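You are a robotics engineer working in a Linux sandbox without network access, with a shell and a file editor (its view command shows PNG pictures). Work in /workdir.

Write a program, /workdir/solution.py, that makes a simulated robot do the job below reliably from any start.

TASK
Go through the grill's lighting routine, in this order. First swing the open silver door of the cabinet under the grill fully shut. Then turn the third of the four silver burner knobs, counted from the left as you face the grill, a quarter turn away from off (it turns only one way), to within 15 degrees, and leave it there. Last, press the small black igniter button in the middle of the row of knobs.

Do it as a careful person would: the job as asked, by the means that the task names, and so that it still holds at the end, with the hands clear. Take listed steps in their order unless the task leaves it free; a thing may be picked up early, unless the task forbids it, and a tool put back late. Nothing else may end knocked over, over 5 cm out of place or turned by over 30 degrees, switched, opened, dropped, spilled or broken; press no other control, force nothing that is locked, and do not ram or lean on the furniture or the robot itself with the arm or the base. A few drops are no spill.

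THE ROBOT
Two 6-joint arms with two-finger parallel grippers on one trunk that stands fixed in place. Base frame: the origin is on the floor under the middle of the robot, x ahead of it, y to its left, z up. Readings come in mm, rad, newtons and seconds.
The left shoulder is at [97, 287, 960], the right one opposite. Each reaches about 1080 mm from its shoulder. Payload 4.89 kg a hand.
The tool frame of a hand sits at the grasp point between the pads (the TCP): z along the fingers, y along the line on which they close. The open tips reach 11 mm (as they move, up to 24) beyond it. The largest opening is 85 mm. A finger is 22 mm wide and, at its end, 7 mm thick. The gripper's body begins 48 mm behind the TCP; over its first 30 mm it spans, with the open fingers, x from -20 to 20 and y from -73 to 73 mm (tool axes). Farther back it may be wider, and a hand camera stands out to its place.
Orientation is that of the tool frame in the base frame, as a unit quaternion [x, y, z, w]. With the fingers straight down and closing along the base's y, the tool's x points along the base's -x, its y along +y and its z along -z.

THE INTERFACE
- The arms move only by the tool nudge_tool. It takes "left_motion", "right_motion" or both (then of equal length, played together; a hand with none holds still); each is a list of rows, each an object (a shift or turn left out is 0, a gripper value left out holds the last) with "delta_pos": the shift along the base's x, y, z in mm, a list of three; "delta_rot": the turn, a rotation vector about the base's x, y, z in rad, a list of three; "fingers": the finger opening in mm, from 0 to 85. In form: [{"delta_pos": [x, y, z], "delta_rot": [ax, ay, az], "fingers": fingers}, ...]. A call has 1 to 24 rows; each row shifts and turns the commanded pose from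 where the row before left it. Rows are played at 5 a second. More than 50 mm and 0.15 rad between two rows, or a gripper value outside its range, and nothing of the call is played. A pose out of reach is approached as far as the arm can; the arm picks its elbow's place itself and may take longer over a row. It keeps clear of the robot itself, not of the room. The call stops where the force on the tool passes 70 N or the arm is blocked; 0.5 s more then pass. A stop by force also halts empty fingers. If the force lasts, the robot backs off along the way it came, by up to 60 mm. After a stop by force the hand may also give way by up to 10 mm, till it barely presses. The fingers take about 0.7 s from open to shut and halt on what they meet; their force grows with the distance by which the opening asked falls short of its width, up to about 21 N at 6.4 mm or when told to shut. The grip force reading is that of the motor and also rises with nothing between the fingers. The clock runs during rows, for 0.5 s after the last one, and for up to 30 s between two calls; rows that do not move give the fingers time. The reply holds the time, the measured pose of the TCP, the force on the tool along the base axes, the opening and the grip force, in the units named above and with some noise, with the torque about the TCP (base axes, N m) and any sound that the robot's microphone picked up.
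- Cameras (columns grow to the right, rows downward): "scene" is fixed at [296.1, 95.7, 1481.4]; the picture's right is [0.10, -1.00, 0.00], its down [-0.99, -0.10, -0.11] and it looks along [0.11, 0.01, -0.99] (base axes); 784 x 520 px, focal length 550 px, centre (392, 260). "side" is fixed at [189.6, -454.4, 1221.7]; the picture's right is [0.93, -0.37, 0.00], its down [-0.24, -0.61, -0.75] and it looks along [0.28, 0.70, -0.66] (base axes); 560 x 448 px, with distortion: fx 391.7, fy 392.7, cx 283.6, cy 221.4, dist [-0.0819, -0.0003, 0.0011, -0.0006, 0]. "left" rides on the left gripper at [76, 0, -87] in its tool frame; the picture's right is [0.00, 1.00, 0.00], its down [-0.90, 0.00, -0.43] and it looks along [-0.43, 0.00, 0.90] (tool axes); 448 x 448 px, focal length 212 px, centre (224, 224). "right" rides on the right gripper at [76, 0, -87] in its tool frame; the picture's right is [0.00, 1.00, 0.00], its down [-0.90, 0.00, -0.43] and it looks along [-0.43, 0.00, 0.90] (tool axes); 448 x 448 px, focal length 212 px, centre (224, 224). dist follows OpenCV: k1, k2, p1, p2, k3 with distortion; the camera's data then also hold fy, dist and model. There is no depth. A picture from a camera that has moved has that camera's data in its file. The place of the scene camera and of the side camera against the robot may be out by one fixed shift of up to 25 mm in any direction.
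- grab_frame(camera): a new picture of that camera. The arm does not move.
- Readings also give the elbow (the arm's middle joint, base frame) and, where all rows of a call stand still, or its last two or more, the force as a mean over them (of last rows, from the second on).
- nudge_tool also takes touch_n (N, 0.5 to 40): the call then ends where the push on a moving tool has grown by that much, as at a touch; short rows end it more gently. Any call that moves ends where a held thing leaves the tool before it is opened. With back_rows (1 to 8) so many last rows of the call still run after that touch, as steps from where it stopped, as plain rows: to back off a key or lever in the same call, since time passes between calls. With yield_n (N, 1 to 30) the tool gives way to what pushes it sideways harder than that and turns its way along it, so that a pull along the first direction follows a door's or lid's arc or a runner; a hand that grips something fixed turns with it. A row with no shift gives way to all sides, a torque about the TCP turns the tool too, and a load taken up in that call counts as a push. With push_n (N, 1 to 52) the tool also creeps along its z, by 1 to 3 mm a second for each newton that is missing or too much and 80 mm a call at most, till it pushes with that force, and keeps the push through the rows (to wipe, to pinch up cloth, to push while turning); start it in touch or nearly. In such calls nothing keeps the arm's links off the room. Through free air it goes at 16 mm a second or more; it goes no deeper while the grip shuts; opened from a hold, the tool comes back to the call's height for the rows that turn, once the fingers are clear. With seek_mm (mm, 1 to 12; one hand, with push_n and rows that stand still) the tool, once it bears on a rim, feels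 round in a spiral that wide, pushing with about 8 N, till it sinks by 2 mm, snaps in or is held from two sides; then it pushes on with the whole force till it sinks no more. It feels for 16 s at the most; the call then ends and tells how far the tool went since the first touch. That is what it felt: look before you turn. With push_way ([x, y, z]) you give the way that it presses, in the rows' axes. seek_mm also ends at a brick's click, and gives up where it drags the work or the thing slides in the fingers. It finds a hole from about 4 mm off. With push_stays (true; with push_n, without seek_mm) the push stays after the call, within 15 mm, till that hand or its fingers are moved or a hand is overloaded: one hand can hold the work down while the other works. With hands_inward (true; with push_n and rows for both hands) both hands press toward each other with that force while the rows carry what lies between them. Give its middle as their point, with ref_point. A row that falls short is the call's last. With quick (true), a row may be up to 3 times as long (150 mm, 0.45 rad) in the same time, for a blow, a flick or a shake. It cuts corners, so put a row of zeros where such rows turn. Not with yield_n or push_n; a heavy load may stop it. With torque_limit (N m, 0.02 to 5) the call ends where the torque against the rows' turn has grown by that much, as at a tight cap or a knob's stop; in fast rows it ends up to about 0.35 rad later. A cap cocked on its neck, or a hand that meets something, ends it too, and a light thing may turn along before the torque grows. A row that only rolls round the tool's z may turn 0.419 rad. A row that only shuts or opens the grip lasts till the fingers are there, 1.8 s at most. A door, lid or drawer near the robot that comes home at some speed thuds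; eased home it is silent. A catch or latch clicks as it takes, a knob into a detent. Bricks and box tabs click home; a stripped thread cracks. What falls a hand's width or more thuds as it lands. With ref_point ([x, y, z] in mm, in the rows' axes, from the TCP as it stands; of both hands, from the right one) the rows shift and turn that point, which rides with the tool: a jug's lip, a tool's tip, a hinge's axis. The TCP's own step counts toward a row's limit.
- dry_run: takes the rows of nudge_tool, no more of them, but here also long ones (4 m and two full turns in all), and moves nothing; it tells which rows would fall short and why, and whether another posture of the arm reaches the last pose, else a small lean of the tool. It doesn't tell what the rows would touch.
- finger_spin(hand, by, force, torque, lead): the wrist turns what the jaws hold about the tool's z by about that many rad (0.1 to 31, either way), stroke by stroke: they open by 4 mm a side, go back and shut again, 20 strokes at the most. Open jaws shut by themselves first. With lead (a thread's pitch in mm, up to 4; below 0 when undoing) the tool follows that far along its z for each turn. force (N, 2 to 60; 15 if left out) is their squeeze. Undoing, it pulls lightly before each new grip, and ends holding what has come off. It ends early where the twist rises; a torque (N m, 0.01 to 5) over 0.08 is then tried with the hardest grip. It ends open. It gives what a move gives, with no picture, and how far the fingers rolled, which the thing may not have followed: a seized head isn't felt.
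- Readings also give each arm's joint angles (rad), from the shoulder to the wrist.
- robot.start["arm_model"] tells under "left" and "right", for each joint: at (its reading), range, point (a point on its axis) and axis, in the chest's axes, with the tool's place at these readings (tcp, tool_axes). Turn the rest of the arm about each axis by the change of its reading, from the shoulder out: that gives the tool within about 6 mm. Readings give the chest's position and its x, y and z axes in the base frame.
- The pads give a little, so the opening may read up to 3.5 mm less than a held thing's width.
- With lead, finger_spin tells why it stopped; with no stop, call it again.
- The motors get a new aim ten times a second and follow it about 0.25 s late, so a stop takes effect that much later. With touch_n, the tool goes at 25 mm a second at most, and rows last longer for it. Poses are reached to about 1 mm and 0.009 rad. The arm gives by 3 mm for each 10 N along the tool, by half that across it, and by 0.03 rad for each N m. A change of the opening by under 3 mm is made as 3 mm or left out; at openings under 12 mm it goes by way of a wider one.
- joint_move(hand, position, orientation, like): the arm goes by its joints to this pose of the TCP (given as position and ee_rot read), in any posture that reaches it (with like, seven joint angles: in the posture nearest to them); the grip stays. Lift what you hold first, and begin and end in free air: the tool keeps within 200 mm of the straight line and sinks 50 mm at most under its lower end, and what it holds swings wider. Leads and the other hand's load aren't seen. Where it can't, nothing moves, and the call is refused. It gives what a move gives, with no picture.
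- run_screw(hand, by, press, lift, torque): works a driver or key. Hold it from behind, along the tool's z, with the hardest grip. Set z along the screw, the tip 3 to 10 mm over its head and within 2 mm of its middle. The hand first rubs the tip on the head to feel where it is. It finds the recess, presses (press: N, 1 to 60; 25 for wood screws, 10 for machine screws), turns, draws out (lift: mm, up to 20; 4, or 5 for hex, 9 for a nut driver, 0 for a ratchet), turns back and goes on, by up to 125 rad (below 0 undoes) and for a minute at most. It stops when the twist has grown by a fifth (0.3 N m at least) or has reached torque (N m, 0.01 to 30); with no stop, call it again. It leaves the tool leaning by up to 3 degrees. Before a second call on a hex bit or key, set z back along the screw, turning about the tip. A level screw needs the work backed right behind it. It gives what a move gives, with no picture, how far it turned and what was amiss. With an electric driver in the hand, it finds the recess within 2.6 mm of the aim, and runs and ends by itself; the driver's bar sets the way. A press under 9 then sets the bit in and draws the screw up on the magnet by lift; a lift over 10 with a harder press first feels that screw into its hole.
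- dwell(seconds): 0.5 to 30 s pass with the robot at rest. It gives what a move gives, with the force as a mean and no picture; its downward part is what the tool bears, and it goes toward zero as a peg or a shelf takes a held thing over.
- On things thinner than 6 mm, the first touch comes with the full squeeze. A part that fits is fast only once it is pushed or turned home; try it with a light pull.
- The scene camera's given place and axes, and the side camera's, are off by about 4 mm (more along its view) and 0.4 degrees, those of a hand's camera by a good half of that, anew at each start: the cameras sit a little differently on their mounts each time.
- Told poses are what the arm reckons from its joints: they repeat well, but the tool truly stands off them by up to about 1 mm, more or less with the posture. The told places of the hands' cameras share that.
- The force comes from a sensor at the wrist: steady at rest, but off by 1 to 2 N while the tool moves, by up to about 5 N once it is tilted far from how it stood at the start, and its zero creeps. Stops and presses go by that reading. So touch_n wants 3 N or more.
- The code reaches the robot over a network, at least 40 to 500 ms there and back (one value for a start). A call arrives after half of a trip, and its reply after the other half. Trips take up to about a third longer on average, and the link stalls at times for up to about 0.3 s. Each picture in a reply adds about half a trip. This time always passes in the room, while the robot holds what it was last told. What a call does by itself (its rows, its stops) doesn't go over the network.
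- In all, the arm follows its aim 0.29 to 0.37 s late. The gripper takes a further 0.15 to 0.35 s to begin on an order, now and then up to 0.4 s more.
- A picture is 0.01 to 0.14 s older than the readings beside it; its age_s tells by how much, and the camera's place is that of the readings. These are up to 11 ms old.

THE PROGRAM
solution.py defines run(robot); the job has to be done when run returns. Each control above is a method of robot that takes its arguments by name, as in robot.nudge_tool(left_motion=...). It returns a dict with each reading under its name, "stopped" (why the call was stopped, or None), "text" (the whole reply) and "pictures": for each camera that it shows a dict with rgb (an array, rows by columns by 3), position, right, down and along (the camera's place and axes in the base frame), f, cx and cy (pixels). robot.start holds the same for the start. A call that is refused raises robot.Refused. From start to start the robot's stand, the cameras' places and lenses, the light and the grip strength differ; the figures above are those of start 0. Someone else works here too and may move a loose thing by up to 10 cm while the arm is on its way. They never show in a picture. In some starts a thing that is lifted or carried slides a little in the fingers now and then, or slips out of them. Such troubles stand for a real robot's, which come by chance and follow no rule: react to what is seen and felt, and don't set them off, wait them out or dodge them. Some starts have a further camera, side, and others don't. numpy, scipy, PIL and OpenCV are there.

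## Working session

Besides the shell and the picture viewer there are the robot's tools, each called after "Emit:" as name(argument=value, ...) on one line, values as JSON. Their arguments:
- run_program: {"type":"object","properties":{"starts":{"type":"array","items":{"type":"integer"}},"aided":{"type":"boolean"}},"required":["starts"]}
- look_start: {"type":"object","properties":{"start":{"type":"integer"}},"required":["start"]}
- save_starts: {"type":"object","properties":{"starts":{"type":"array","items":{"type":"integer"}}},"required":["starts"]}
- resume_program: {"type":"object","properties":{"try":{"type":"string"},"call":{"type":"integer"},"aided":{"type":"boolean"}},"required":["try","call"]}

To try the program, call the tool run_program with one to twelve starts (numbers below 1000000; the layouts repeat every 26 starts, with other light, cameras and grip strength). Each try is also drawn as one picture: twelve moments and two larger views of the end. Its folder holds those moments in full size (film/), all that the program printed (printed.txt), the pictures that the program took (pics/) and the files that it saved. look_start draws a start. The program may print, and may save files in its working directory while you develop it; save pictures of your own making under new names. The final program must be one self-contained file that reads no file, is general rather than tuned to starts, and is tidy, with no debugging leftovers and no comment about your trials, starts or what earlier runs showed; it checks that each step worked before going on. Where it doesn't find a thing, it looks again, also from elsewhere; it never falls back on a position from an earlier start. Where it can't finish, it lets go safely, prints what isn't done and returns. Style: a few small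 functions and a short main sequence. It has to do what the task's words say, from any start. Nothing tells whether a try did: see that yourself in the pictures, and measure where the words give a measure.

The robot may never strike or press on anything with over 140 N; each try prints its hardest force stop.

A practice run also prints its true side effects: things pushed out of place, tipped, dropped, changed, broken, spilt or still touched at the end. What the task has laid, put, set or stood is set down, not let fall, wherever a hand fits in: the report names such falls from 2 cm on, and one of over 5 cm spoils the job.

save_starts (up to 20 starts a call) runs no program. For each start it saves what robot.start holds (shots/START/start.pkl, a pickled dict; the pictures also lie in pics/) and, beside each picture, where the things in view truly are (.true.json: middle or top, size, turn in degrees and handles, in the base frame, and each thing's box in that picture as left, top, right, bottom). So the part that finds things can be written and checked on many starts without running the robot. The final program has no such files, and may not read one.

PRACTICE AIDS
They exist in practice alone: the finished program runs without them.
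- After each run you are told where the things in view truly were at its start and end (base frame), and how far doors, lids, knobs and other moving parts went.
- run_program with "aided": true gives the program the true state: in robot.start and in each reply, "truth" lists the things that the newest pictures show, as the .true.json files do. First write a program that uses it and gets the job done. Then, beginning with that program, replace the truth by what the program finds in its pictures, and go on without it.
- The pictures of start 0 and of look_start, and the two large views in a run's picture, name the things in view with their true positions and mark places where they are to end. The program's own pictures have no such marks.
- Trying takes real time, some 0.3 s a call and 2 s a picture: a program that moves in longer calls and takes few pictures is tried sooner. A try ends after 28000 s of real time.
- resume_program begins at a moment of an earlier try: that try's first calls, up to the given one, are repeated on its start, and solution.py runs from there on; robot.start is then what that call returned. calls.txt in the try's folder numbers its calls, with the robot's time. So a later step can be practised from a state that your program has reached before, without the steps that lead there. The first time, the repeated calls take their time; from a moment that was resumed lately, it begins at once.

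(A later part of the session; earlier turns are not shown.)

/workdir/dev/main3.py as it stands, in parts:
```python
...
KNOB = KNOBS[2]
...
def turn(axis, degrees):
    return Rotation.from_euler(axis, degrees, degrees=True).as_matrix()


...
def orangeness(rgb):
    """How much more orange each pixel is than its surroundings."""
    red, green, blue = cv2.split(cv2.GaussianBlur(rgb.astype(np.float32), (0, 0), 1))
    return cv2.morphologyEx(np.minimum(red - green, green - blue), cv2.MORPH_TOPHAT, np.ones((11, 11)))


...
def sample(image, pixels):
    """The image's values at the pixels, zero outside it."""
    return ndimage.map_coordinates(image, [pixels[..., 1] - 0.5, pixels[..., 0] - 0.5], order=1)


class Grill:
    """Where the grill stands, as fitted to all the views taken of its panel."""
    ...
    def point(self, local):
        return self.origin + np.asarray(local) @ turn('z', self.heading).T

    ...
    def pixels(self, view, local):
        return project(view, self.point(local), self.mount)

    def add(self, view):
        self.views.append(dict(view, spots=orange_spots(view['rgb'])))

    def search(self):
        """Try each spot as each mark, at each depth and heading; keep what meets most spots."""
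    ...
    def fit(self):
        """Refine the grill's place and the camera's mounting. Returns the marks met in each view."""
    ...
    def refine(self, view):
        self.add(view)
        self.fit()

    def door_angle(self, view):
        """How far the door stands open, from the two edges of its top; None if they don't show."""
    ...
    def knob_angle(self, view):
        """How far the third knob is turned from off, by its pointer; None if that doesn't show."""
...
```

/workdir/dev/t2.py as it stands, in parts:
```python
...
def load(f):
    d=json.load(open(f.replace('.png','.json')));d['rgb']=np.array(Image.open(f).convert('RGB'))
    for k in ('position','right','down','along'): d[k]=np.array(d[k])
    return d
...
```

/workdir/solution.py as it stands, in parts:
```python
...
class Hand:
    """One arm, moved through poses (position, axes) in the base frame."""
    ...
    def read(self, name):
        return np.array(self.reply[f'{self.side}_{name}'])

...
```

```bash
cd /workdir/dev && cat > t8.py <<'EOF'
from t2 import *
def kscore(self,view):
    angles=np.arange(-60,240);line=np.array([[0,0,r] for r in range(9,18)])
    px=self.pixels(view,KNOB+np.array([line@turn('x',-a).T for a in angles]))
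    s=sample(orangeness(view['rgb']),px).mean(1);a=angles[s.argmax()]
    return int(s.max()),int(s[abs(angles-a)>25].max())
for run in sorted(glob.glob('/workdir/runs/012_*')):
    fs=sorted(glob.glob(run+'/pics/*_right.png'))[1:];V=[load(f) for f in fs]
    g=Grill();g.add(V[0]);g.add(V[1]);g.search();m=g.fit()
    o=[run.split('_start')[-1],len(V),[len(x) for x in m],len(np.unique(np.concatenate(m)))]
    g.refine(V[2]);o+=['door',g.door_angle(V[2])];g.refine(V[3]);o+=[g.door_angle(V[3])]
    g.refine(V[4]);g.refine(V[5]);k=g.point(KNOB);o+=['knob err',np.round([(k[0]-509.5+50)%100-50,(k[1]-142+25)%50-25,k[2]-748],1).tolist()]
    o+=[(round(float(g.knob_angle(V[i]) or -99),1),kscore(g,V[i])) for i in (6,7,9)]
    g.refine(V[8]);o+=[g.door_angle(V[9])]
    print(*o)
EOF
python t8.py; cd ..; md5sum solution.py dev/main3.py runs/012_start211/solution.py; grep -nE "open\(|pickle|truth|start[0-9]|TODO" solution.py
```

```text
1077 10 [10, 8] 11 door 93.5 -0.5 knob err [0.1, -0.0, 0.0] (-1.0, (59, 2)) (92.0, (59, 1)) (91.0, (39, 7)) -0.5
1186 10 [10, 6] 10 door 93.5 0.0 knob err [0.2, 0.0, 0.5] (-99.0, (64, 1)) (89.5, (66, 1)) (90.5, (34, 7)) 0.0
1293 10 [10, 8] 11 door 93.0 0.5 knob err [-0.2, -0.1, 0.6] (-1.0, (58, 1)) (91.5, (63, 1)) (91.0, (36, 5)) 0.0
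1409 10 [11, 10] 11 door 93.0 -0.5 knob err [0.2, -0.0, -0.2] (-0.5, (61, 1)) (90.0, (58, 1)) (90.0, (36, 7)) 0.0
211 10 [10, 8] 11 door 93.5 0.0 knob err [0.2, -0.2, -0.2] (-1.0, (67, 1)) (89.0, (69, 1)) (88.5, (34, 8)) 0.0
312 10 [10, 6] 10 door 93.5 -0.5 knob err [-0.1, 0.1, 0.6] (-99.0, (54, 0)) (88.5, (61, 1)) (90.0, (27, 6)) -0.5
417 10 [12, 10] 12 door 93.5 0.0 knob err [0.5, -0.7, -0.4] (0.5, (60, 1)) (88.5, (63, 1)) (87.0, (44, 17)) -0.5
528 10 [10, 6] 10 door 93.5 -0.5 knob err [-0.6, -0.0, 1.2] (-1.0, (64, 1)) (92.5, (61, 1)) (90.0, (36, 7)) 0.0
633 10 [12, 10] 12 door 93.5 -1.0 knob err [0.0, 0.3, 0.2] (-99.0, (63, 1)) (90.5, (67, 1)) (90.0, (47, 11)) -0.5
749 10 [11, 10] 11 door 93.5 -0.5 knob err [0.5, 0.0, 0.7] (-0.5, (61, 1)) (91.0, (65, 1)) (90.5, (41, 9)) 0.0
856 10 [10, 8] 11 door 93.5 -0.5 knob err [0.1, 0.6, 1.0] (-2.5, (54, 1)) (91.5, (64, 1)) (93.0, (40, 10)) -0.5
964 10 [11, 10] 11 door 93.0 0.0 knob err [0.7, -0.2, -1.5] (-1.0, (59, 0)) (89.5, (60, 1)) (94.0, (41, 10)) -0.5
f657ac3d9ddfc57885c193f030c5f69f  solution.py
f657ac3d9ddfc57885c193f030c5f69f  dev/main3.py
f657ac3d9ddfc57885c193f030c5f69f  runs/012_start211/solution.py
```

View /workdir/runs/012_start1293/film.png

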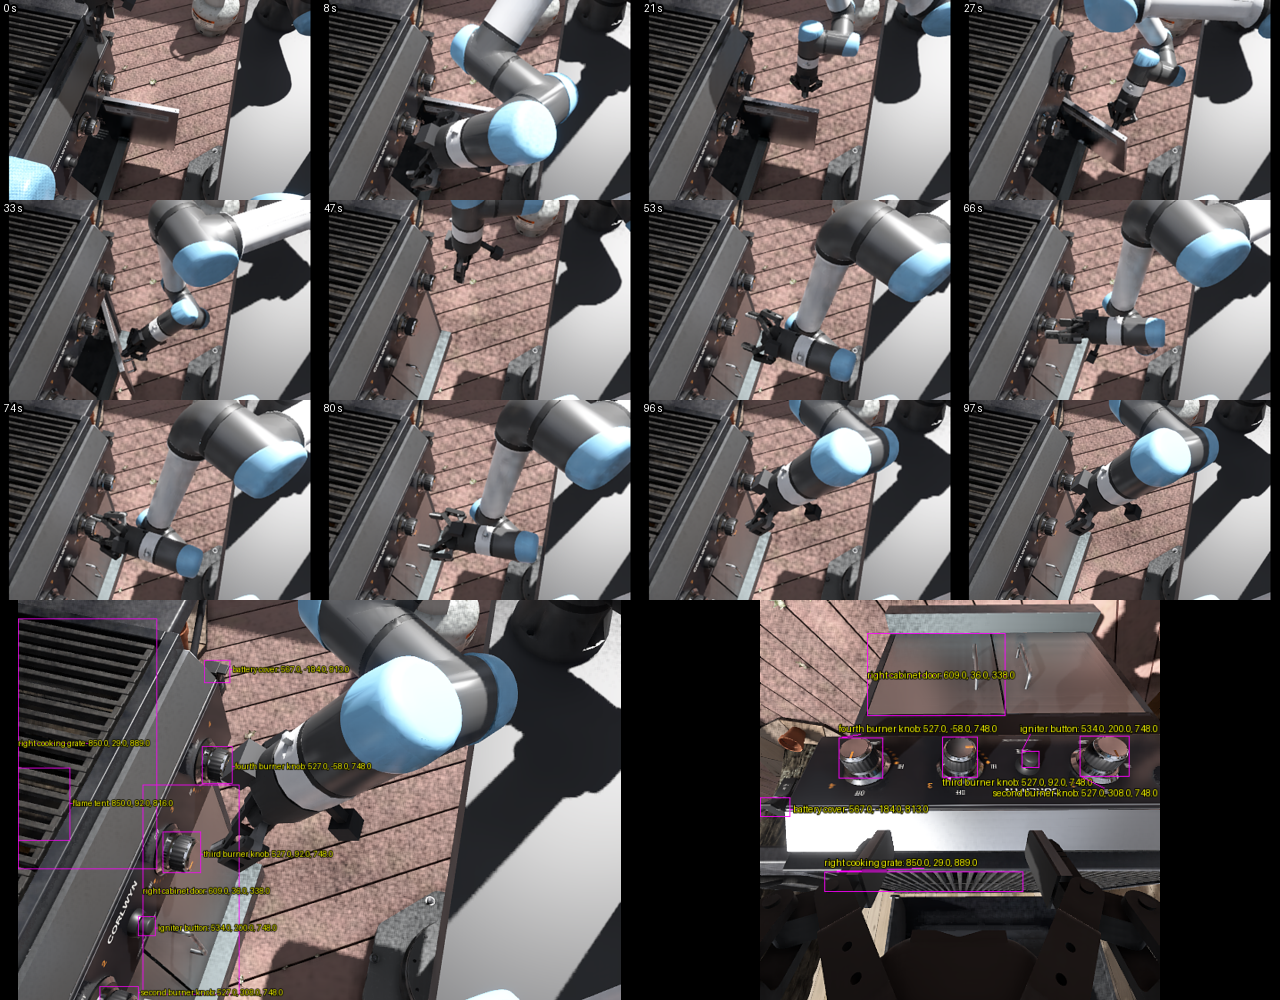

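```bash
cd /workdir && cat >> solution.py <<'EOF'


_look, _twist, _push, _run = Hand.look, twist_knob, Hand.push, run
COUNT = {'look': 0, 'twist': 0, 'press': 0}


def look(self):
    view = _look(self)
    COUNT['look'] += 1
    if COUNT['look'] in (1, 2, 3, 6, 11):
        view = dict(view, rgb=np.full_like(view['rgb'], 80))
    print('look', COUNT['look'], self.read('position'))
    return view


def twist_knob(hand, grill, degrees):
    COUNT['twist'] += 1
    print('twist', round(degrees, 1))
    _twist(hand, grill, degrees * (0.6 if COUNT['twist'] == 1 else 1))


def push(self, poses, step=35, fingers=None, **limits):
    result = _push(self, poses, step, fingers, **limits)
    if 'push_n' in limits:
        COUNT['press'] += 1
        print('press', limits, self.clicked, self.read('wrist_force'))
        if COUNT['press'] == 1:
            self.clicked = False
    return result


Hand.look, Hand.push = look, push
EOF
```

```text
(no output)
```

Emit:
run_program(starts=[3,12,17], aided=true)

```text
start 3: the program ran to its end; ended at 127 s after 67 calls; force stops 0; side effects: none; picture: runs/013_start3/film.png
truly, at the start (base frame, mm): right cabinet door middle [472.0, -106.0, 338.0], turned to 93.2 degrees (shut 0.0, open 115.0); third burner knob middle [527.0, 92.0, 748.0], turned to 0.0 degrees (shut 0.0, open 180.0); igniter button middle [534.0, 200.0, 748.0], slid to -0.0 (shut 0.0, open 5.0); battery cover middle [567.0, -184.0, 813.0], turned to -0.0 degrees (shut 0.0, open 100.0); fourth burner knob middle [527.0, -58.0, 748.0], turned to 0.0 degrees (shut 0.0, open 180.0); left cooking grate middle [850.0, 371.0, 889.0], turned -90.0 degrees; second burner knob middle [527.0, 308.0, 748.0], turned to 0.0 degrees (shut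 0.0, open 180.0); first burner knob middle [527.0, 458.0, 748.0], turned to 0.0 degrees (shut 0.0, open 180.0); flame tent middle [850.0, 308.0, 816.0], turned -90.0 degrees; flame tent middle [850.0, 458.0, 816.0], turned -90.0 degrees; flame tent middle [850.0, -58.0, 816.0], turned -90.0 degrees; right cooking grate middle [850.0, 29.0, 889.0], turned -90.0 degrees; flame tent middle [850.0, 92.0, 816.0], turned -90.0 degrees; cast iron griddle middle [870.0, -330.0, 902.0], turned 0.0 degrees; wire brush middle [668.0, 820.0, 880.0], turned -88.0 degrees; used drip pan middle [850.0, 200.0, 624.0], turned -90.0 degrees
truly, at the end (base frame, mm): right cabinet door middle [609.0, 36.0, 338.0], turned to -0.0 degrees (shut 0.0, open 115.0); third burner knob middle [527.0, 92.0, 748.0], turned to 89.2 degrees (shut 0.0, open 180.0); igniter button middle [534.0, 200.0, 748.0], slid to -0.0 (shut 0.0, open 5.0); fourth burner knob middle [527.0, -58.0, 748.0], turned to 0.0 degrees (shut 0.0, open 180.0); first burner knob middle [527.0, 458.0, 748.0], turned to 0.0 degrees (shut 0.0, open 180.0); second burner knob middle [527.0, 308.0, 748.0], turned to 0.0 degrees (shut 0.0, open 180.0); battery cover middle [567.0, -184.0, 813.0], turned to -0.0 degrees (shut 0.0, open 100.0); wire brush middle [668.0, 820.0, 880.0], turned -88.0 degrees; steel grill tongs middle [506.0, 885.0, 875.0], turned -90.0 degrees; right cooking grate middle [850.0, 29.0, 889.0], turned -90.0 degrees; flame tent middle [850.0, 92.0, 816.0], turned -90.0 degrees
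truly, parts that move: right cabinet door turns from 0 (shut) to 115 (open) degrees: 93.2 at the start, -0 to 93.2 on the way, -0 at the end; third burner knob turns from 0 (shut) to 180 (open) degrees: 0 at the start, 0 to 89.2 on the way, 89.2 at the end; igniter button slides from 0 (shut) to 5 (open) mm: -0 at the start, -0 to 5 on the way, -0 at the end; battery cover turns from 0 (shut) to 100 (open) degrees: -0 at the start, -0 to -0 on the way, -0 at the end; fourth burner knob turns from 0 (shut) to 180 (open) degrees: 0 at the start, 0 to 0 on the way, 0 at the end; second burner knob turns from 0 (shut) to 180 (open) degrees: 0 at the start, 0 to 0 on the way, 0 at the end; first burner knob turns from 0 (shut) to 180 (open) degrees: 0 at the start, 0 to 0 on the way, 0 at the end; left cabinet door turns from 0 (shut) to 115 (open) degrees: 0 at the start, 0 to 0 on the way, 0 at the end
look 1 [419.6 199.8 929.9]
look 2 [420.1 -30.9 929.8]
look 3 [ 520.3 -151.2  970. ]
look 4 [519.5 248.9 969.7]
look 5 [ 379.9   48.8 1000.7]
look 6 [ 423.7 -103.9  811.7]
look 7 [402.   -3.7 861.8]
look 8 [ 425.3 -102.3  809.9]
look 9 [478.5  89.6 749.8]
look 10 [477.   90.2 748.8]
look 11 [477.4  90.4 748.7]
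look 12 [477.7  91.1 748.7]
twist 91.5
look 13 [477.9  90.6 749.2]
twist 35.0
look 14 [478.2  90.6 748.8]
look 15 [477.7 198.7 748.3]
press {'push_n': 35} True [-34.8  -8.7   7.6]
look 16 [478.  200.1 748.9]
press {'push_n': 50} True [-50.2 -12.7   8.3]
look 17 [422.8  91.6 918.2]
Done: the door is shut, the third knob is at a quarter turn and the igniter was pressed.

start 12: the program ran to its end; ended at 22 s after 15 calls; force stops 0; side effects: none; picture: runs/013_start12/film.png
truly, at the start (base frame, mm): right cabinet door middle [472.0, -56.0, 338.0], turned to 93.2 degrees (shut 0.0, open 115.0); third burner knob middle [527.0, 142.0, 748.0], turned to 0.0 degrees (shut 0.0, open 180.0); igniter button middle [534.0, 250.0, 748.0], slid to -0.0 (shut 0.0, open 5.0); first burner knob middle [527.0, 508.0, 748.0], turned to 0.0 degrees (shut 0.0, open 180.0); battery cover middle [567.0, -133.0, 813.0], turned to -0.0 degrees (shut 0.0, open 100.0); fourth burner knob middle [527.0, -8.0, 748.0], turned to 0.0 degrees (shut 0.0, open 180.0); second burner knob middle [527.0, 358.0, 748.0], turned to 0.0 degrees (shut 0.0, open 180.0); flame tent middle [850.0, 508.0, 816.0], turned -90.0 degrees; left cooking grate middle [850.0, 421.0, 889.0], turned -90.0 degrees; wire brush middle [668.0, 870.0, 880.0], turned -88.0 degrees; right cooking grate middle [850.0, 79.0, 889.0], turned -90.0 degrees; flame tent middle [850.0, -8.0, 816.0], turned -90.0 degrees; flame tent middle [850.0, 358.0, 816.0], turned -90.0 degrees; flame tent middle [850.0, 142.0, 816.0], turned -90.0 degrees; steel grill tongs middle [506.0, 935.0, 875.0], turned -90.0 degrees; cast iron griddle middle [870.0, -280.0, 902.0], turned 0.0 degrees
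truly, at the end (base frame, mm): right cabinet door middle [472.0, -56.0, 338.0], turned to 93.2 degrees (shut 0.0, open 115.0); third burner knob middle [527.0, 142.0, 748.0], turned to 0.0 degrees (shut 0.0, open 180.0); igniter button middle [534.0, 250.0, 748.0], slid to -0.0 (shut 0.0, open 5.0); first burner knob middle [527.0, 508.0, 748.0], turned to 0.0 degrees (shut 0.0, open 180.0); second burner knob middle [527.0, 358.0, 748.0], turned to 0.0 degrees (shut 0.0, open 180.0); fourth burner knob middle [527.0, -8.0, 748.0], turned to 0.0 degrees (shut 0.0, open 180.0); battery cover middle [567.0, -133.0, 813.0], turned to -0.0 degrees (shut 0.0, open 100.0); wire brush middle [668.0, 870.0, 880.0], turned -88.0 degrees
truly, parts that move: right cabinet door turns from 0 (shut) to 115 (open) degrees: 93.2 at the start, 93.2 to 93.2 on the way, 93.2 at the end; third burner knob turns from 0 (shut) to 180 (open) degrees: 0 at the start, 0 to 0 on the way, 0 at the end; igniter button slides from 0 (shut) to 5 (open) mm: -0 at the start, -0 to -0 on the way, -0 at the end; first burner knob turns from 0 (shut) to 180 (open) degrees: 0 at the start, 0 to 0 on the way, 0 at the end; battery cover turns from 0 (shut) to 100 (open) degrees: -0 at the start, -0 to -0 on the way, -0 at the end; fourth burner knob turns from 0 (shut) to 180 (open) degrees: 0 at the start, 0 to 0 on the way, 0 at the end; second burner knob turns from 0 (shut) to 180 (open) degrees: 0 at the start, 0 to 0 on the way, 0 at the end
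look 1 [419.8 200.2 930.7]
look 2 [419.4 -30.4 930.7]
look 3 [ 520.2 -150.7  969.9]
look 4 [519.1 249.1 969.5]
look 5 [ 380.    49.3 1000.2]
Stopped: the grill's panel was not found. Not done: find grill, shut door, turn knob, press igniter, stand clear.

start 17: the program ran to its end; ended at 139 s after 68 calls; force stops 0; side effects: none; picture: runs/013_start17/film.png
truly, at the start (base frame, mm): right cabinet door middle [572.0, -156.0, 338.0], turned to 93.2 degrees (shut 0.0, open 115.0); third burner knob middle [627.0, 42.0, 748.0], turned to 0.0 degrees (shut 0.0, open 180.0); igniter button middle [634.0, 150.0, 748.0], slid to -0.0 (shut 0.0, open 5.0); second burner knob middle [627.0, 258.0, 748.0], turned to 0.0 degrees (shut 0.0, open 180.0); battery cover middle [667.0, -234.0, 813.0], turned to -0.0 degrees (shut 0.0, open 100.0); first burner knob middle [627.0, 408.0, 748.0], turned to 0.0 degrees (shut 0.0, open 180.0); cast iron griddle middle [970.0, -380.0, 902.0], turned 0.0 degrees; fourth burner knob middle [627.0, -108.0, 748.0], turned to 0.0 degrees (shut 0.0, open 180.0); flame tent middle [950.0, -108.0, 816.0], turned -90.0 degrees; right cooking grate middle [950.0, -21.0, 889.0], turned -90.0 degrees; left cooking grate middle [950.0, 321.0, 889.0], turned -90.0 degrees; flame tent middle [950.0, 258.0, 816.0], turned -90.0 degrees; flame tent middle [950.0, 408.0, 816.0], turned -90.0 degrees
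truly, at the end (base frame, mm): right cabinet door middle [709.0, -14.0, 338.0], turned to -0.0 degrees (shut 0.0, open 115.0); third burner knob middle [627.0, 42.0, 748.0], turned to 90.1 degrees (shut 0.0, open 180.0); igniter button middle [634.0, 150.0, 748.0], slid to -0.0 (shut 0.0, open 5.0); fourth burner knob middle [627.0, -108.0, 748.0], turned to 0.0 degrees (shut 0.0, open 180.0); second burner knob middle [627.0, 258.0, 748.0], turned to 0.0 degrees (shut 0.0, open 180.0); battery cover middle [667.0, -234.0, 813.0], turned to -0.0 degrees (shut 0.0, open 100.0); first burner knob middle [627.0, 408.0, 748.0], turned to 0.0 degrees (shut 0.0, open 180.0); steel grill tongs middle [606.0, 835.0, 875.0], turned -90.0 degrees; right cooking grate middle [950.0, -21.0, 889.0], turned -90.0 degrees; flame tent middle [950.0, 42.0, 816.0], turned -90.0 degrees; wire brush middle [768.0, 770.0, 880.0], turned -88.0 degrees
truly, parts that move: right cabinet door turns from 0 (shut) to 115 (open) degrees: 93.2 at the start, -0 to 93.2 on the way, -0 at the end; third burner knob turns from 0 (shut) to 180 (open) degrees: 0 at the start, 0 to 90.1 on the way, 90.1 at the end; igniter button slides from 0 (shut) to 5 (open) mm: -0 at the start, -0 to 5 on the way, -0 at the end; second burner knob turns from 0 (shut) to 180 (open) degrees: 0 at the start, 0 to 0 on the way, 0 at the end; battery cover turns from 0 (shut) to 100 (open) degrees: -0 at the start, -0 to -0 on the way, -0 at the end; first burner knob turns from 0 (shut) to 180 (open) degrees: 0 at the start, 0 to 0 on the way, 0 at the end; fourth burner knob turns from 0 (shut) to 180 (open) degrees: 0 at the start, 0 to 0 on the way, 0 at the end; left cabinet door turns from 0 (shut) to 115 (open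) degrees: 0 at the start, 0 to 0 on the way, 0 at the end
look 1 [419.  200.6 930.6]
look 2 [419.7 -29.9 930. ]
look 3 [ 519.6 -149.8  970.5]
look 4 [520.1 250.1 970.5]
look 5 [ 379.9   49.8 1000.2]
look 6 [ 521.7 -151.6  814.4]
look 7 [500.  -51.9 864.6]
look 8 [ 524.8 -150.3  813.6]
look 9 [578.2  40.1 754.3]
look 10 [576.7  42.1 750. ]
look 11 [577.3  42.4 749.5]
look 12 [577.   42.6 748.9]
twist 90.5
look 13 [577.8  43.1 749.3]
twist 36.5
look 14 [578.2  42.4 749.7]
look 15 [576.3 150.2 748.2]
press {'push_n': 35} True [-31.9  -7.7   9.8]
look 16 [576.5 150.  748.7]
press {'push_n': 50} True [-48.8  -8.7  11.8]
look 17 [523.9  41.8 918.1]
Done: the door is shut, the third knob is at a quarter turn and the igniter was pressed.
```

```bash
cd /workdir && cp solution.py dev/faults.py && cp dev/main3.py solution.py && md5sum solution.py
```

```text
f657ac3d9ddfc57885c193f030c5f69f  solution.py
```

Emit:
run_program(starts=[20026,31207,45515,58880,77022,903451])

```text
start 20026: the program ran to its end; ended at 90 s after 42 calls; force stops 0; side effects: none; picture: runs/014_start20026/film.png
truly, at the start (base frame, mm): right cabinet door middle [572.0, -106.0, 338.0], turned to 93.2 degrees (shut 0.0, open 115.0); third burner knob middle [627.0, 92.0, 748.0], turned to 0.0 degrees (shut 0.0, open 180.0); igniter button middle [634.0, 200.0, 748.0], slid to -0.0 (shut 0.0, open 5.0); battery cover middle [667.0, -184.0, 813.0], turned to -0.0 degrees (shut 0.0, open 100.0); second burner knob middle [627.0, 308.0, 748.0], turned to 0.0 degrees (shut 0.0, open 180.0); first burner knob middle [627.0, 458.0, 748.0], turned to 0.0 degrees (shut 0.0, open 180.0); fourth burner knob middle [627.0, -58.0, 748.0], turned to 0.0 degrees (shut 0.0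, open 180.0); left cooking grate middle [950.0, 371.0, 889.0], turned -90.0 degrees; flame tent middle [950.0, 308.0, 816.0], turned -90.0 degrees; flame tent middle [950.0, 458.0, 816.0], turned -90.0 degrees; flame tent middle [950.0, -58.0, 816.0], turned -90.0 degrees; right cooking grate middle [950.0, 29.0, 889.0], turned -90.0 degrees; cast iron griddle middle [970.0, -330.0, 902.0], turned 0.0 degrees; flame tent middle [950.0, 92.0, 816.0], turned -90.0 degrees
truly, at the end (base frame, mm): right cabinet door middle [709.0, 36.0, 338.0], turned to -0.0 degrees (shut 0.0, open 115.0); third burner knob middle [627.0, 92.0, 748.0], turned to 90.1 degrees (shut 0.0, open 180.0); igniter button middle [634.0, 200.0, 748.0], slid to -0.0 (shut 0.0, open 5.0); fourth burner knob middle [627.0, -58.0, 748.0], turned to 0.0 degrees (shut 0.0, open 180.0); second burner knob middle [627.0, 308.0, 748.0], turned to 0.0 degrees (shut 0.0, open 180.0); battery cover middle [667.0, -184.0, 813.0], turned to -0.0 degrees (shut 0.0, open 100.0); first burner knob middle [627.0, 458.0, 748.0], turned to 0.0 degrees (shut 0.0, open 180.0); right cooking grate middle [950.0, 29.0, 889.0], turned -90.0 degrees; flame tent middle [950.0, 92.0, 816.0], turned -90.0 degrees; steel grill tongs middle [606.0, 885.0, 875.0], turned -90.0 degrees
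truly, parts that move: right cabinet door turns from 0 (shut) to 115 (open) degrees: 93.2 at the start, -0 to 93.2 on the way, -0 at the end; third burner knob turns from 0 (shut) to 180 (open) degrees: 0 at the start, 0 to 90.1 on the way, 90.1 at the end; igniter button slides from 0 (shut) to 5 (open) mm: -0 at the start, -0 to 5 on the way, -0 at the end; battery cover turns from 0 (shut) to 100 (open) degrees: -0 at the start, -0 to -0 on the way, -0 at the end; second burner knob turns from 0 (shut) to 180 (open) degrees: 0 at the start, 0 to 0 on the way, 0 at the end; first burner knob turns from 0 (shut) to 180 (open) degrees: 0 at the start, 0 to 0 on the way, 0 at the end; fourth burner knob turns from 0 (shut) to 180 (open) degrees: 0 at the start, 0 to 0 on the way, 0 at the end; left cabinet door turns from 0 (shut) to 115 (open) degrees: 0 at the start, 0 to 0 on the way, 0 at the end
Done: the door is shut, the third knob is at a quarter turn and the igniter was pressed.

start 31207: the program ran to its end; ended at 86 s after 42 calls; force stops 0; side effects: none; picture: runs/014_start31207/film.png
truly, at the start (base frame, mm): right cabinet door middle [472.0, -106.0, 338.0], turned to 93.2 degrees (shut 0.0, open 115.0); third burner knob middle [527.0, 92.0, 748.0], turned to 0.0 degrees (shut 0.0, open 180.0); igniter button middle [534.0, 200.0, 748.0], slid to -0.0 (shut 0.0, open 5.0); battery cover middle [567.0, -183.0, 813.0], turned to -0.0 degrees (shut 0.0, open 100.0); second burner knob middle [527.0, 308.0, 748.0], turned to 0.0 degrees (shut 0.0, open 180.0); first burner knob middle [527.0, 458.0, 748.0], turned to 0.0 degrees (shut 0.0, open 180.0); fourth burner knob middle [527.0, -58.0, 748.0], turned to 0.0 degrees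 (shut 0.0, open 180.0); left cooking grate middle [850.0, 371.0, 889.0], turned -90.0 degrees; flame tent middle [850.0, -58.0, 816.0], turned -90.0 degrees; flame tent middle [850.0, 308.0, 816.0], turned -90.0 degrees; right cooking grate middle [850.0, 29.0, 889.0], turned -90.0 degrees; flame tent middle [850.0, 92.0, 816.0], turned -90.0 degrees; cast iron griddle middle [870.0, -330.0, 902.0], turned 0.0 degrees; wire brush middle [668.0, 820.0, 880.0], turned -88.0 degrees
truly, at the end (base frame, mm): right cabinet door middle [609.0, 36.0, 338.0], turned to -0.0 degrees (shut 0.0, open 115.0); third burner knob middle [527.0, 92.0, 748.0], turned to 90.4 degrees (shut 0.0, open 180.0); igniter button middle [534.0, 200.0, 748.0], slid to -0.0 (shut 0.0, open 5.0); fourth burner knob middle [527.0, -58.0, 748.0], turned to 0.0 degrees (shut 0.0, open 180.0); first burner knob middle [527.0, 458.0, 748.0], turned to 0.0 degrees (shut 0.0, open 180.0); second burner knob middle [527.0, 308.0, 748.0], turned to 0.0 degrees (shut 0.0, open 180.0); battery cover middle [567.0, -183.0, 813.0], turned to -0.0 degrees (shut 0.0, open 100.0); wire brush middle [668.0, 820.0, 880.0], turned -88.0 degrees; steel grill tongs middle [506.0, 885.0, 875.0], turned -90.0 degrees; right cooking grate middle [850.0, 29.0, 889.0], turned -90.0 degrees; flame tent middle [850.0, 92.0, 816.0], turned -90.0 degrees
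truly, parts that move: right cabinet door turns from 0 (shut) to 115 (open) degrees: 93.2 at the start, -0 to 93.2 on the way, -0 at the end; third burner knob turns from 0 (shut) to 180 (open) degrees: 0 at the start, 0 to 90.4 on the way, 90.4 at the end; igniter button slides from 0 (shut) to 5 (open) mm: -0 at the start, -0 to 5 on the way, -0 at the end; battery cover turns from 0 (shut) to 100 (open) degrees: -0 at the start, -0 to -0 on the way, -0 at the end; second burner knob turns from 0 (shut) to 180 (open) degrees: 0 at the start, 0 to 0 on the way, 0 at the end; first burner knob turns from 0 (shut) to 180 (open) degrees: 0 at the start, 0 to 0 on the way, 0 at the end; fourth burner knob turns from 0 (shut) to 180 (open) degrees: 0 at the start, 0 to 0 on the way, 0 at the end; left cabinet door turns from 0 (shut) to 115 (open) degrees: 0 at the start, 0 to 0 on the way, 0 at the end
Done: the door is shut, the third knob is at a quarter turn and the igniter was pressed.

start 45515: the program ran to its end; ended at 99 s after 42 calls; force stops 0; side effects: none; picture: runs/014_start45515/film.png
truly, at the start (base frame, mm): right cabinet door middle [472.0, -106.0, 338.0], turned to 93.2 degrees (shut 0.0, open 115.0); third burner knob middle [527.0, 92.0, 748.0], turned to 0.0 degrees (shut 0.0, open 180.0); igniter button middle [534.0, 200.0, 748.0], slid to -0.0 (shut 0.0, open 5.0); battery cover middle [567.0, -184.0, 813.0], turned to -0.0 degrees (shut 0.0, open 100.0); fourth burner knob middle [527.0, -58.0, 748.0], turned to 0.0 degrees (shut 0.0, open 180.0); right cooking grate middle [850.0, 29.0, 889.0], turned -90.0 degrees; flame tent middle [850.0, -58.0, 816.0], turned -90.0 degrees; second burner knob middle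 [527.0, 308.0, 748.0], turned to 0.0 degrees (shut 0.0, open 180.0); left cooking grate middle [850.0, 371.0, 889.0], turned -90.0 degrees; first burner knob middle [527.0, 458.0, 748.0], turned to 0.0 degrees (shut 0.0, open 180.0); flame tent middle [850.0, 92.0, 816.0], turned -90.0 degrees; flame tent middle [850.0, 308.0, 816.0], turned -90.0 degrees; flame tent middle [850.0, 458.0, 816.0], turned -90.0 degrees; cast iron griddle middle [870.0, -330.0, 902.0], turned 0.0 degrees
truly, at the end (base frame, mm): right cabinet door middle [609.0, 36.0, 338.0], turned to -0.0 degrees (shut 0.0, open 115.0); third burner knob middle [527.0, 92.0, 748.0], turned to 90.2 degrees (shut 0.0, open 180.0); igniter button middle [534.0, 200.0, 748.0], slid to -0.0 (shut 0.0, open 5.0); fourth burner knob middle [527.0, -58.0, 748.0], turned to 0.0 degrees (shut 0.0, open 180.0); first burner knob middle [527.0, 458.0, 748.0], turned to 0.0 degrees (shut 0.0, open 180.0); second burner knob middle [527.0, 308.0, 748.0], turned to 0.0 degrees (shut 0.0, open 180.0); battery cover middle [567.0, -184.0, 813.0], turned to -0.0 degrees (shut 0.0, open 100.0); wire brush middle [668.0, 820.0, 880.0], turned -88.0 degrees; right cooking grate middle [850.0, 29.0, 889.0], turned -90.0 degrees; flame tent middle [850.0, 92.0, 816.0], turned -90.0 degrees
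truly, parts that move: right cabinet door turns from 0 (shut) to 115 (open) degrees: 93.2 at the start, -0 to 93.2 on the way, -0 at the end; third burner knob turns from 0 (shut) to 180 (open) degrees: 0 at the start, 0 to 90.2 on the way, 90.2 at the end; igniter button slides from 0 (shut) to 5 (open) mm: -0 at the start, -0 to 5 on the way, -0 at the end; battery cover turns from 0 (shut) to 100 (open) degrees: -0 at the start, -0 to -0 on the way, -0 at the end; fourth burner knob turns from 0 (shut) to 180 (open) degrees: 0 at the start, 0 to 0 on the way, 0 at the end; second burner knob turns from 0 (shut) to 180 (open) degrees: 0 at the start, 0 to 0 on the way, 0 at the end; first burner knob turns from 0 (shut) to 180 (open) degrees: 0 at the start, 0 to 0 on the way, 0 at the end; left cabinet door turns from 0 (shut) to 115 (open) degrees: 0 at the start, 0 to 0 on the way, 0 at the end
Done: the door is shut, the third knob is at a quarter turn and the igniter was pressed.

start 58880: the program ran to its end; ended at 99 s after 42 calls; force stops 0; side effects: none; picture: runs/014_start58880/film.png
truly, at the start (base frame, mm): right cabinet door middle [472.0, -56.0, 338.0], turned to 93.2 degrees (shut 0.0, open 115.0); third burner knob middle [527.0, 142.0, 748.0], turned to 0.0 degrees (shut 0.0, open 180.0); igniter button middle [534.0, 250.0, 748.0], slid to -0.0 (shut 0.0, open 5.0); battery cover middle [567.0, -134.0, 813.0], turned to -0.0 degrees (shut 0.0, open 100.0); second burner knob middle [527.0, 358.0, 748.0], turned to 0.0 degrees (shut 0.0, open 180.0); first burner knob middle [527.0, 508.0, 748.0], turned to 0.0 degrees (shut 0.0, open 180.0); flame tent middle [850.0, -8.0, 816.0], turned -90.0 degrees; right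 cooking grate middle [850.0, 79.0, 889.0], turned -90.0 degrees; left cooking grate middle [850.0, 421.0, 889.0], turned -90.0 degrees; fourth burner knob middle [527.0, -8.0, 748.0], turned to 0.0 degrees (shut 0.0, open 180.0); cast iron griddle middle [870.0, -280.0, 902.0], turned 0.0 degrees; flame tent middle [850.0, 358.0, 816.0], turned -90.0 degrees; flame tent middle [850.0, 508.0, 816.0], turned -90.0 degrees; flame tent middle [850.0, 142.0, 816.0], turned -90.0 degrees; wire brush middle [668.0, 870.0, 880.0], turned -88.0 degrees
truly, at the end (base frame, mm): right cabinet door middle [609.0, 86.0, 338.0], turned to -0.0 degrees (shut 0.0, open 115.0); third burner knob middle [527.0, 142.0, 748.0], turned to 90.8 degrees (shut 0.0, open 180.0); igniter button middle [534.0, 250.0, 748.0], slid to -0.0 (shut 0.0, open 5.0); fourth burner knob middle [527.0, -8.0, 748.0], turned to 0.0 degrees (shut 0.0, open 180.0); first burner knob middle [527.0, 508.0, 748.0], turned to 0.0 degrees (shut 0.0, open 180.0); second burner knob middle [527.0, 358.0, 748.0], turned to 0.0 degrees (shut 0.0, open 180.0); battery cover middle [567.0, -134.0, 813.0], turned to -0.0 degrees (shut 0.0, open 100.0); right cooking grate middle [850.0, 79.0, 889.0], turned -90.0 degrees; wire brush middle [668.0, 870.0, 880.0], turned -88.0 degrees; flame tent middle [850.0, 142.0, 816.0], turned -90.0 degrees
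truly, parts that move: right cabinet door turns from 0 (shut) to 115 (open) degrees: 93.2 at the start, -0 to 93.2 on the way, -0 at the end; third burner knob turns from 0 (shut) to 180 (open) degrees: 0 at the start, 0 to 90.8 on the way, 90.8 at the end; igniter button slides from 0 (shut) to 5 (open) mm: -0 at the start, -0 to 5 on the way, -0 at the end; battery cover turns from 0 (shut) to 100 (open) degrees: -0 at the start, -0 to -0 on the way, -0 at the end; second burner knob turns from 0 (shut) to 180 (open) degrees: 0 at the start, 0 to 0 on the way, 0 at the end; first burner knob turns from 0 (shut) to 180 (open) degrees: 0 at the start, 0 to 0 on the way, 0 at the end; fourth burner knob turns from 0 (shut) to 180 (open) degrees: 0 at the start, 0 to 0 on the way, 0 at the end; left cabinet door turns from 0 (shut) to 115 (open) degrees: 0 at the start, 0 to 0 on the way, 0 at the end
Done: the door is shut, the third knob is at a quarter turn and the igniter was pressed.

start 77022: the program ran to its end; ended at 96 s after 43 calls; force stops 0; side effects: none; picture: runs/014_start77022/film.png
truly, at the start (base frame, mm): right cabinet door middle [572.0, -106.0, 338.0], turned to 93.2 degrees (shut 0.0, open 115.0); third burner knob middle [627.0, 92.0, 748.0], turned to 0.0 degrees (shut 0.0, open 180.0); igniter button middle [634.0, 200.0, 748.0], slid to -0.0 (shut 0.0, open 5.0); battery cover middle [667.0, -184.0, 813.0], turned to -0.0 degrees (shut 0.0, open 100.0); second burner knob middle [627.0, 308.0, 748.0], turned to 0.0 degrees (shut 0.0, open 180.0); first burner knob middle [627.0, 458.0, 748.0], turned to 0.0 degrees (shut 0.0, open 180.0); fourth burner knob middle [627.0, -58.0, 748.0], turned to 0.0 degrees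 (shut 0.0, open 180.0); cast iron griddle middle [970.0, -330.0, 902.0], turned 0.0 degrees; flame tent middle [950.0, -58.0, 816.0], turned -90.0 degrees; right cooking grate middle [950.0, 29.0, 889.0], turned -90.0 degrees; left cooking grate middle [950.0, 371.0, 889.0], turned -90.0 degrees
truly, at the end (base frame, mm): right cabinet door middle [709.0, 36.0, 338.0], turned to -0.0 degrees (shut 0.0, open 115.0); third burner knob middle [627.0, 92.0, 748.0], turned to 90.5 degrees (shut 0.0, open 180.0); igniter button middle [634.0, 200.0, 748.0], slid to -0.0 (shut 0.0, open 5.0); fourth burner knob middle [627.0, -58.0, 748.0], turned to 0.0 degrees (shut 0.0, open 180.0); second burner knob middle [627.0, 308.0, 748.0], turned to 0.0 degrees (shut 0.0, open 180.0); battery cover middle [667.0, -184.0, 813.0], turned to -0.0 degrees (shut 0.0, open 100.0); first burner knob middle [627.0, 458.0, 748.0], turned to 0.0 degrees (shut 0.0, open 180.0); right cooking grate middle [950.0, 29.0, 889.0], turned -90.0 degrees; flame tent middle [950.0, 92.0, 816.0], turned -90.0 degrees; steel grill tongs middle [606.0, 885.0, 875.0], turned -90.0 degrees
truly, parts that move: right cabinet door turns from 0 (shut) to 115 (open) degrees: 93.2 at the start, -0 to 93.2 on the way, -0 at the end; third burner knob turns from 0 (shut) to 180 (open) degrees: 0 at the start, 0 to 90.6 on the way, 90.5 at the end; igniter button slides from 0 (shut) to 5 (open) mm: -0 at the start, -0 to 5 on the way, -0 at the end; battery cover turns from 0 (shut) to 100 (open) degrees: -0 at the start, -0 to -0 on the way, -0 at the end; second burner knob turns from 0 (shut) to 180 (open) degrees: 0 at the start, 0 to 0 on the way, 0 at the end; first burner knob turns from 0 (shut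) to 180 (open) degrees: 0 at the start, 0 to 0 on the way, 0 at the end; fourth burner knob turns from 0 (shut) to 180 (open) degrees: 0 at the start, 0 to 0 on the way, 0 at the end; left cabinet door turns from 0 (shut) to 115 (open) degrees: 0 at the start, 0 to 0 on the way, 0 at the end
Done: the door is shut, the third knob is at a quarter turn and the igniter was pressed.

start 903451: the program ran to its end; ended at 100 s after 42 calls; force stops 0; side effects: none; picture: runs/014_start903451/film.png
truly, at the start (base frame, mm): right cabinet door middle [472.0, -106.0, 338.0], turned to 93.2 degrees (shut 0.0, open 115.0); third burner knob middle [527.0, 92.0, 748.0], turned to 0.0 degrees (shut 0.0, open 180.0); igniter button middle [534.0, 200.0, 748.0], slid to -0.0 (shut 0.0, open 5.0); battery cover middle [567.0, -184.0, 813.0], turned to -0.0 degrees (shut 0.0, open 100.0); second burner knob middle [527.0, 308.0, 748.0], turned to 0.0 degrees (shut 0.0, open 180.0); fourth burner knob middle [527.0, -58.0, 748.0], turned to 0.0 degrees (shut 0.0, open 180.0); first burner knob middle [527.0, 458.0, 748.0], turned to 0.0 degrees (shut 0.0, open 180.0); left cooking grate middle [850.0, 371.0, 889.0], turned -90.0 degrees; flame tent middle [850.0, -58.0, 816.0], turned -90.0 degrees; flame tent middle [850.0, 308.0, 816.0], turned -90.0 degrees; flame tent middle [850.0, 458.0, 816.0], turned -90.0 degrees; right cooking grate middle [850.0, 29.0, 889.0], turned -90.0 degrees; cast iron griddle middle [870.0, -330.0, 902.0], turned 0.0 degrees; flame tent middle [850.0, 92.0, 816.0], turned -90.0 degrees
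truly, at the end (base frame, mm): right cabinet door middle [609.0, 36.0, 338.0], turned to -0.0 degrees (shut 0.0, open 115.0); third burner knob middle [527.0, 92.0, 748.0], turned to 90.9 degrees (shut 0.0, open 180.0); igniter button middle [534.0, 200.0, 748.0], slid to -0.0 (shut 0.0, open 5.0); fourth burner knob middle [527.0, -58.0, 748.0], turned to 0.0 degrees (shut 0.0, open 180.0); first burner knob middle [527.0, 458.0, 748.0], turned to 0.0 degrees (shut 0.0, open 180.0); second burner knob middle [527.0, 308.0, 748.0], turned to 0.0 degrees (shut 0.0, open 180.0); battery cover middle [567.0, -184.0, 813.0], turned to -0.0 degrees (shut 0.0, open 100.0); right cooking grate middle [850.0, 29.0, 889.0], turned -90.0 degrees; flame tent middle [850.0, 92.0, 816.0], turned -90.0 degrees
truly, parts that move: right cabinet door turns from 0 (shut) to 115 (open) degrees: 93.2 at the start, -0 to 93.2 on the way, -0 at the end; third burner knob turns from 0 (shut) to 180 (open) degrees: 0 at the start, 0 to 90.9 on the way, 90.9 at the end; igniter button slides from 0 (shut) to 5 (open) mm: -0 at the start, -0 to 5 on the way, -0 at the end; battery cover turns from 0 (shut) to 100 (open) degrees: -0 at the start, -0 to -0 on the way, -0 at the end; second burner knob turns from 0 (shut) to 180 (open) degrees: 0 at the start, 0 to 0 on the way, 0 at the end; fourth burner knob turns from 0 (shut) to 180 (open) degrees: 0 at the start, 0 to 0 on the way, 0 at the end; first burner knob turns from 0 (shut) to 180 (open) degrees: 0 at the start, 0 to 0 on the way, 0 at the end; left cabinet door turns from 0 (shut) to 115 (open) degrees: 0 at the start, 0 to 0 on the way, 0 at the end
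Done: the door is shut, the third knob is at a quarter turn and the igniter was pressed.
```

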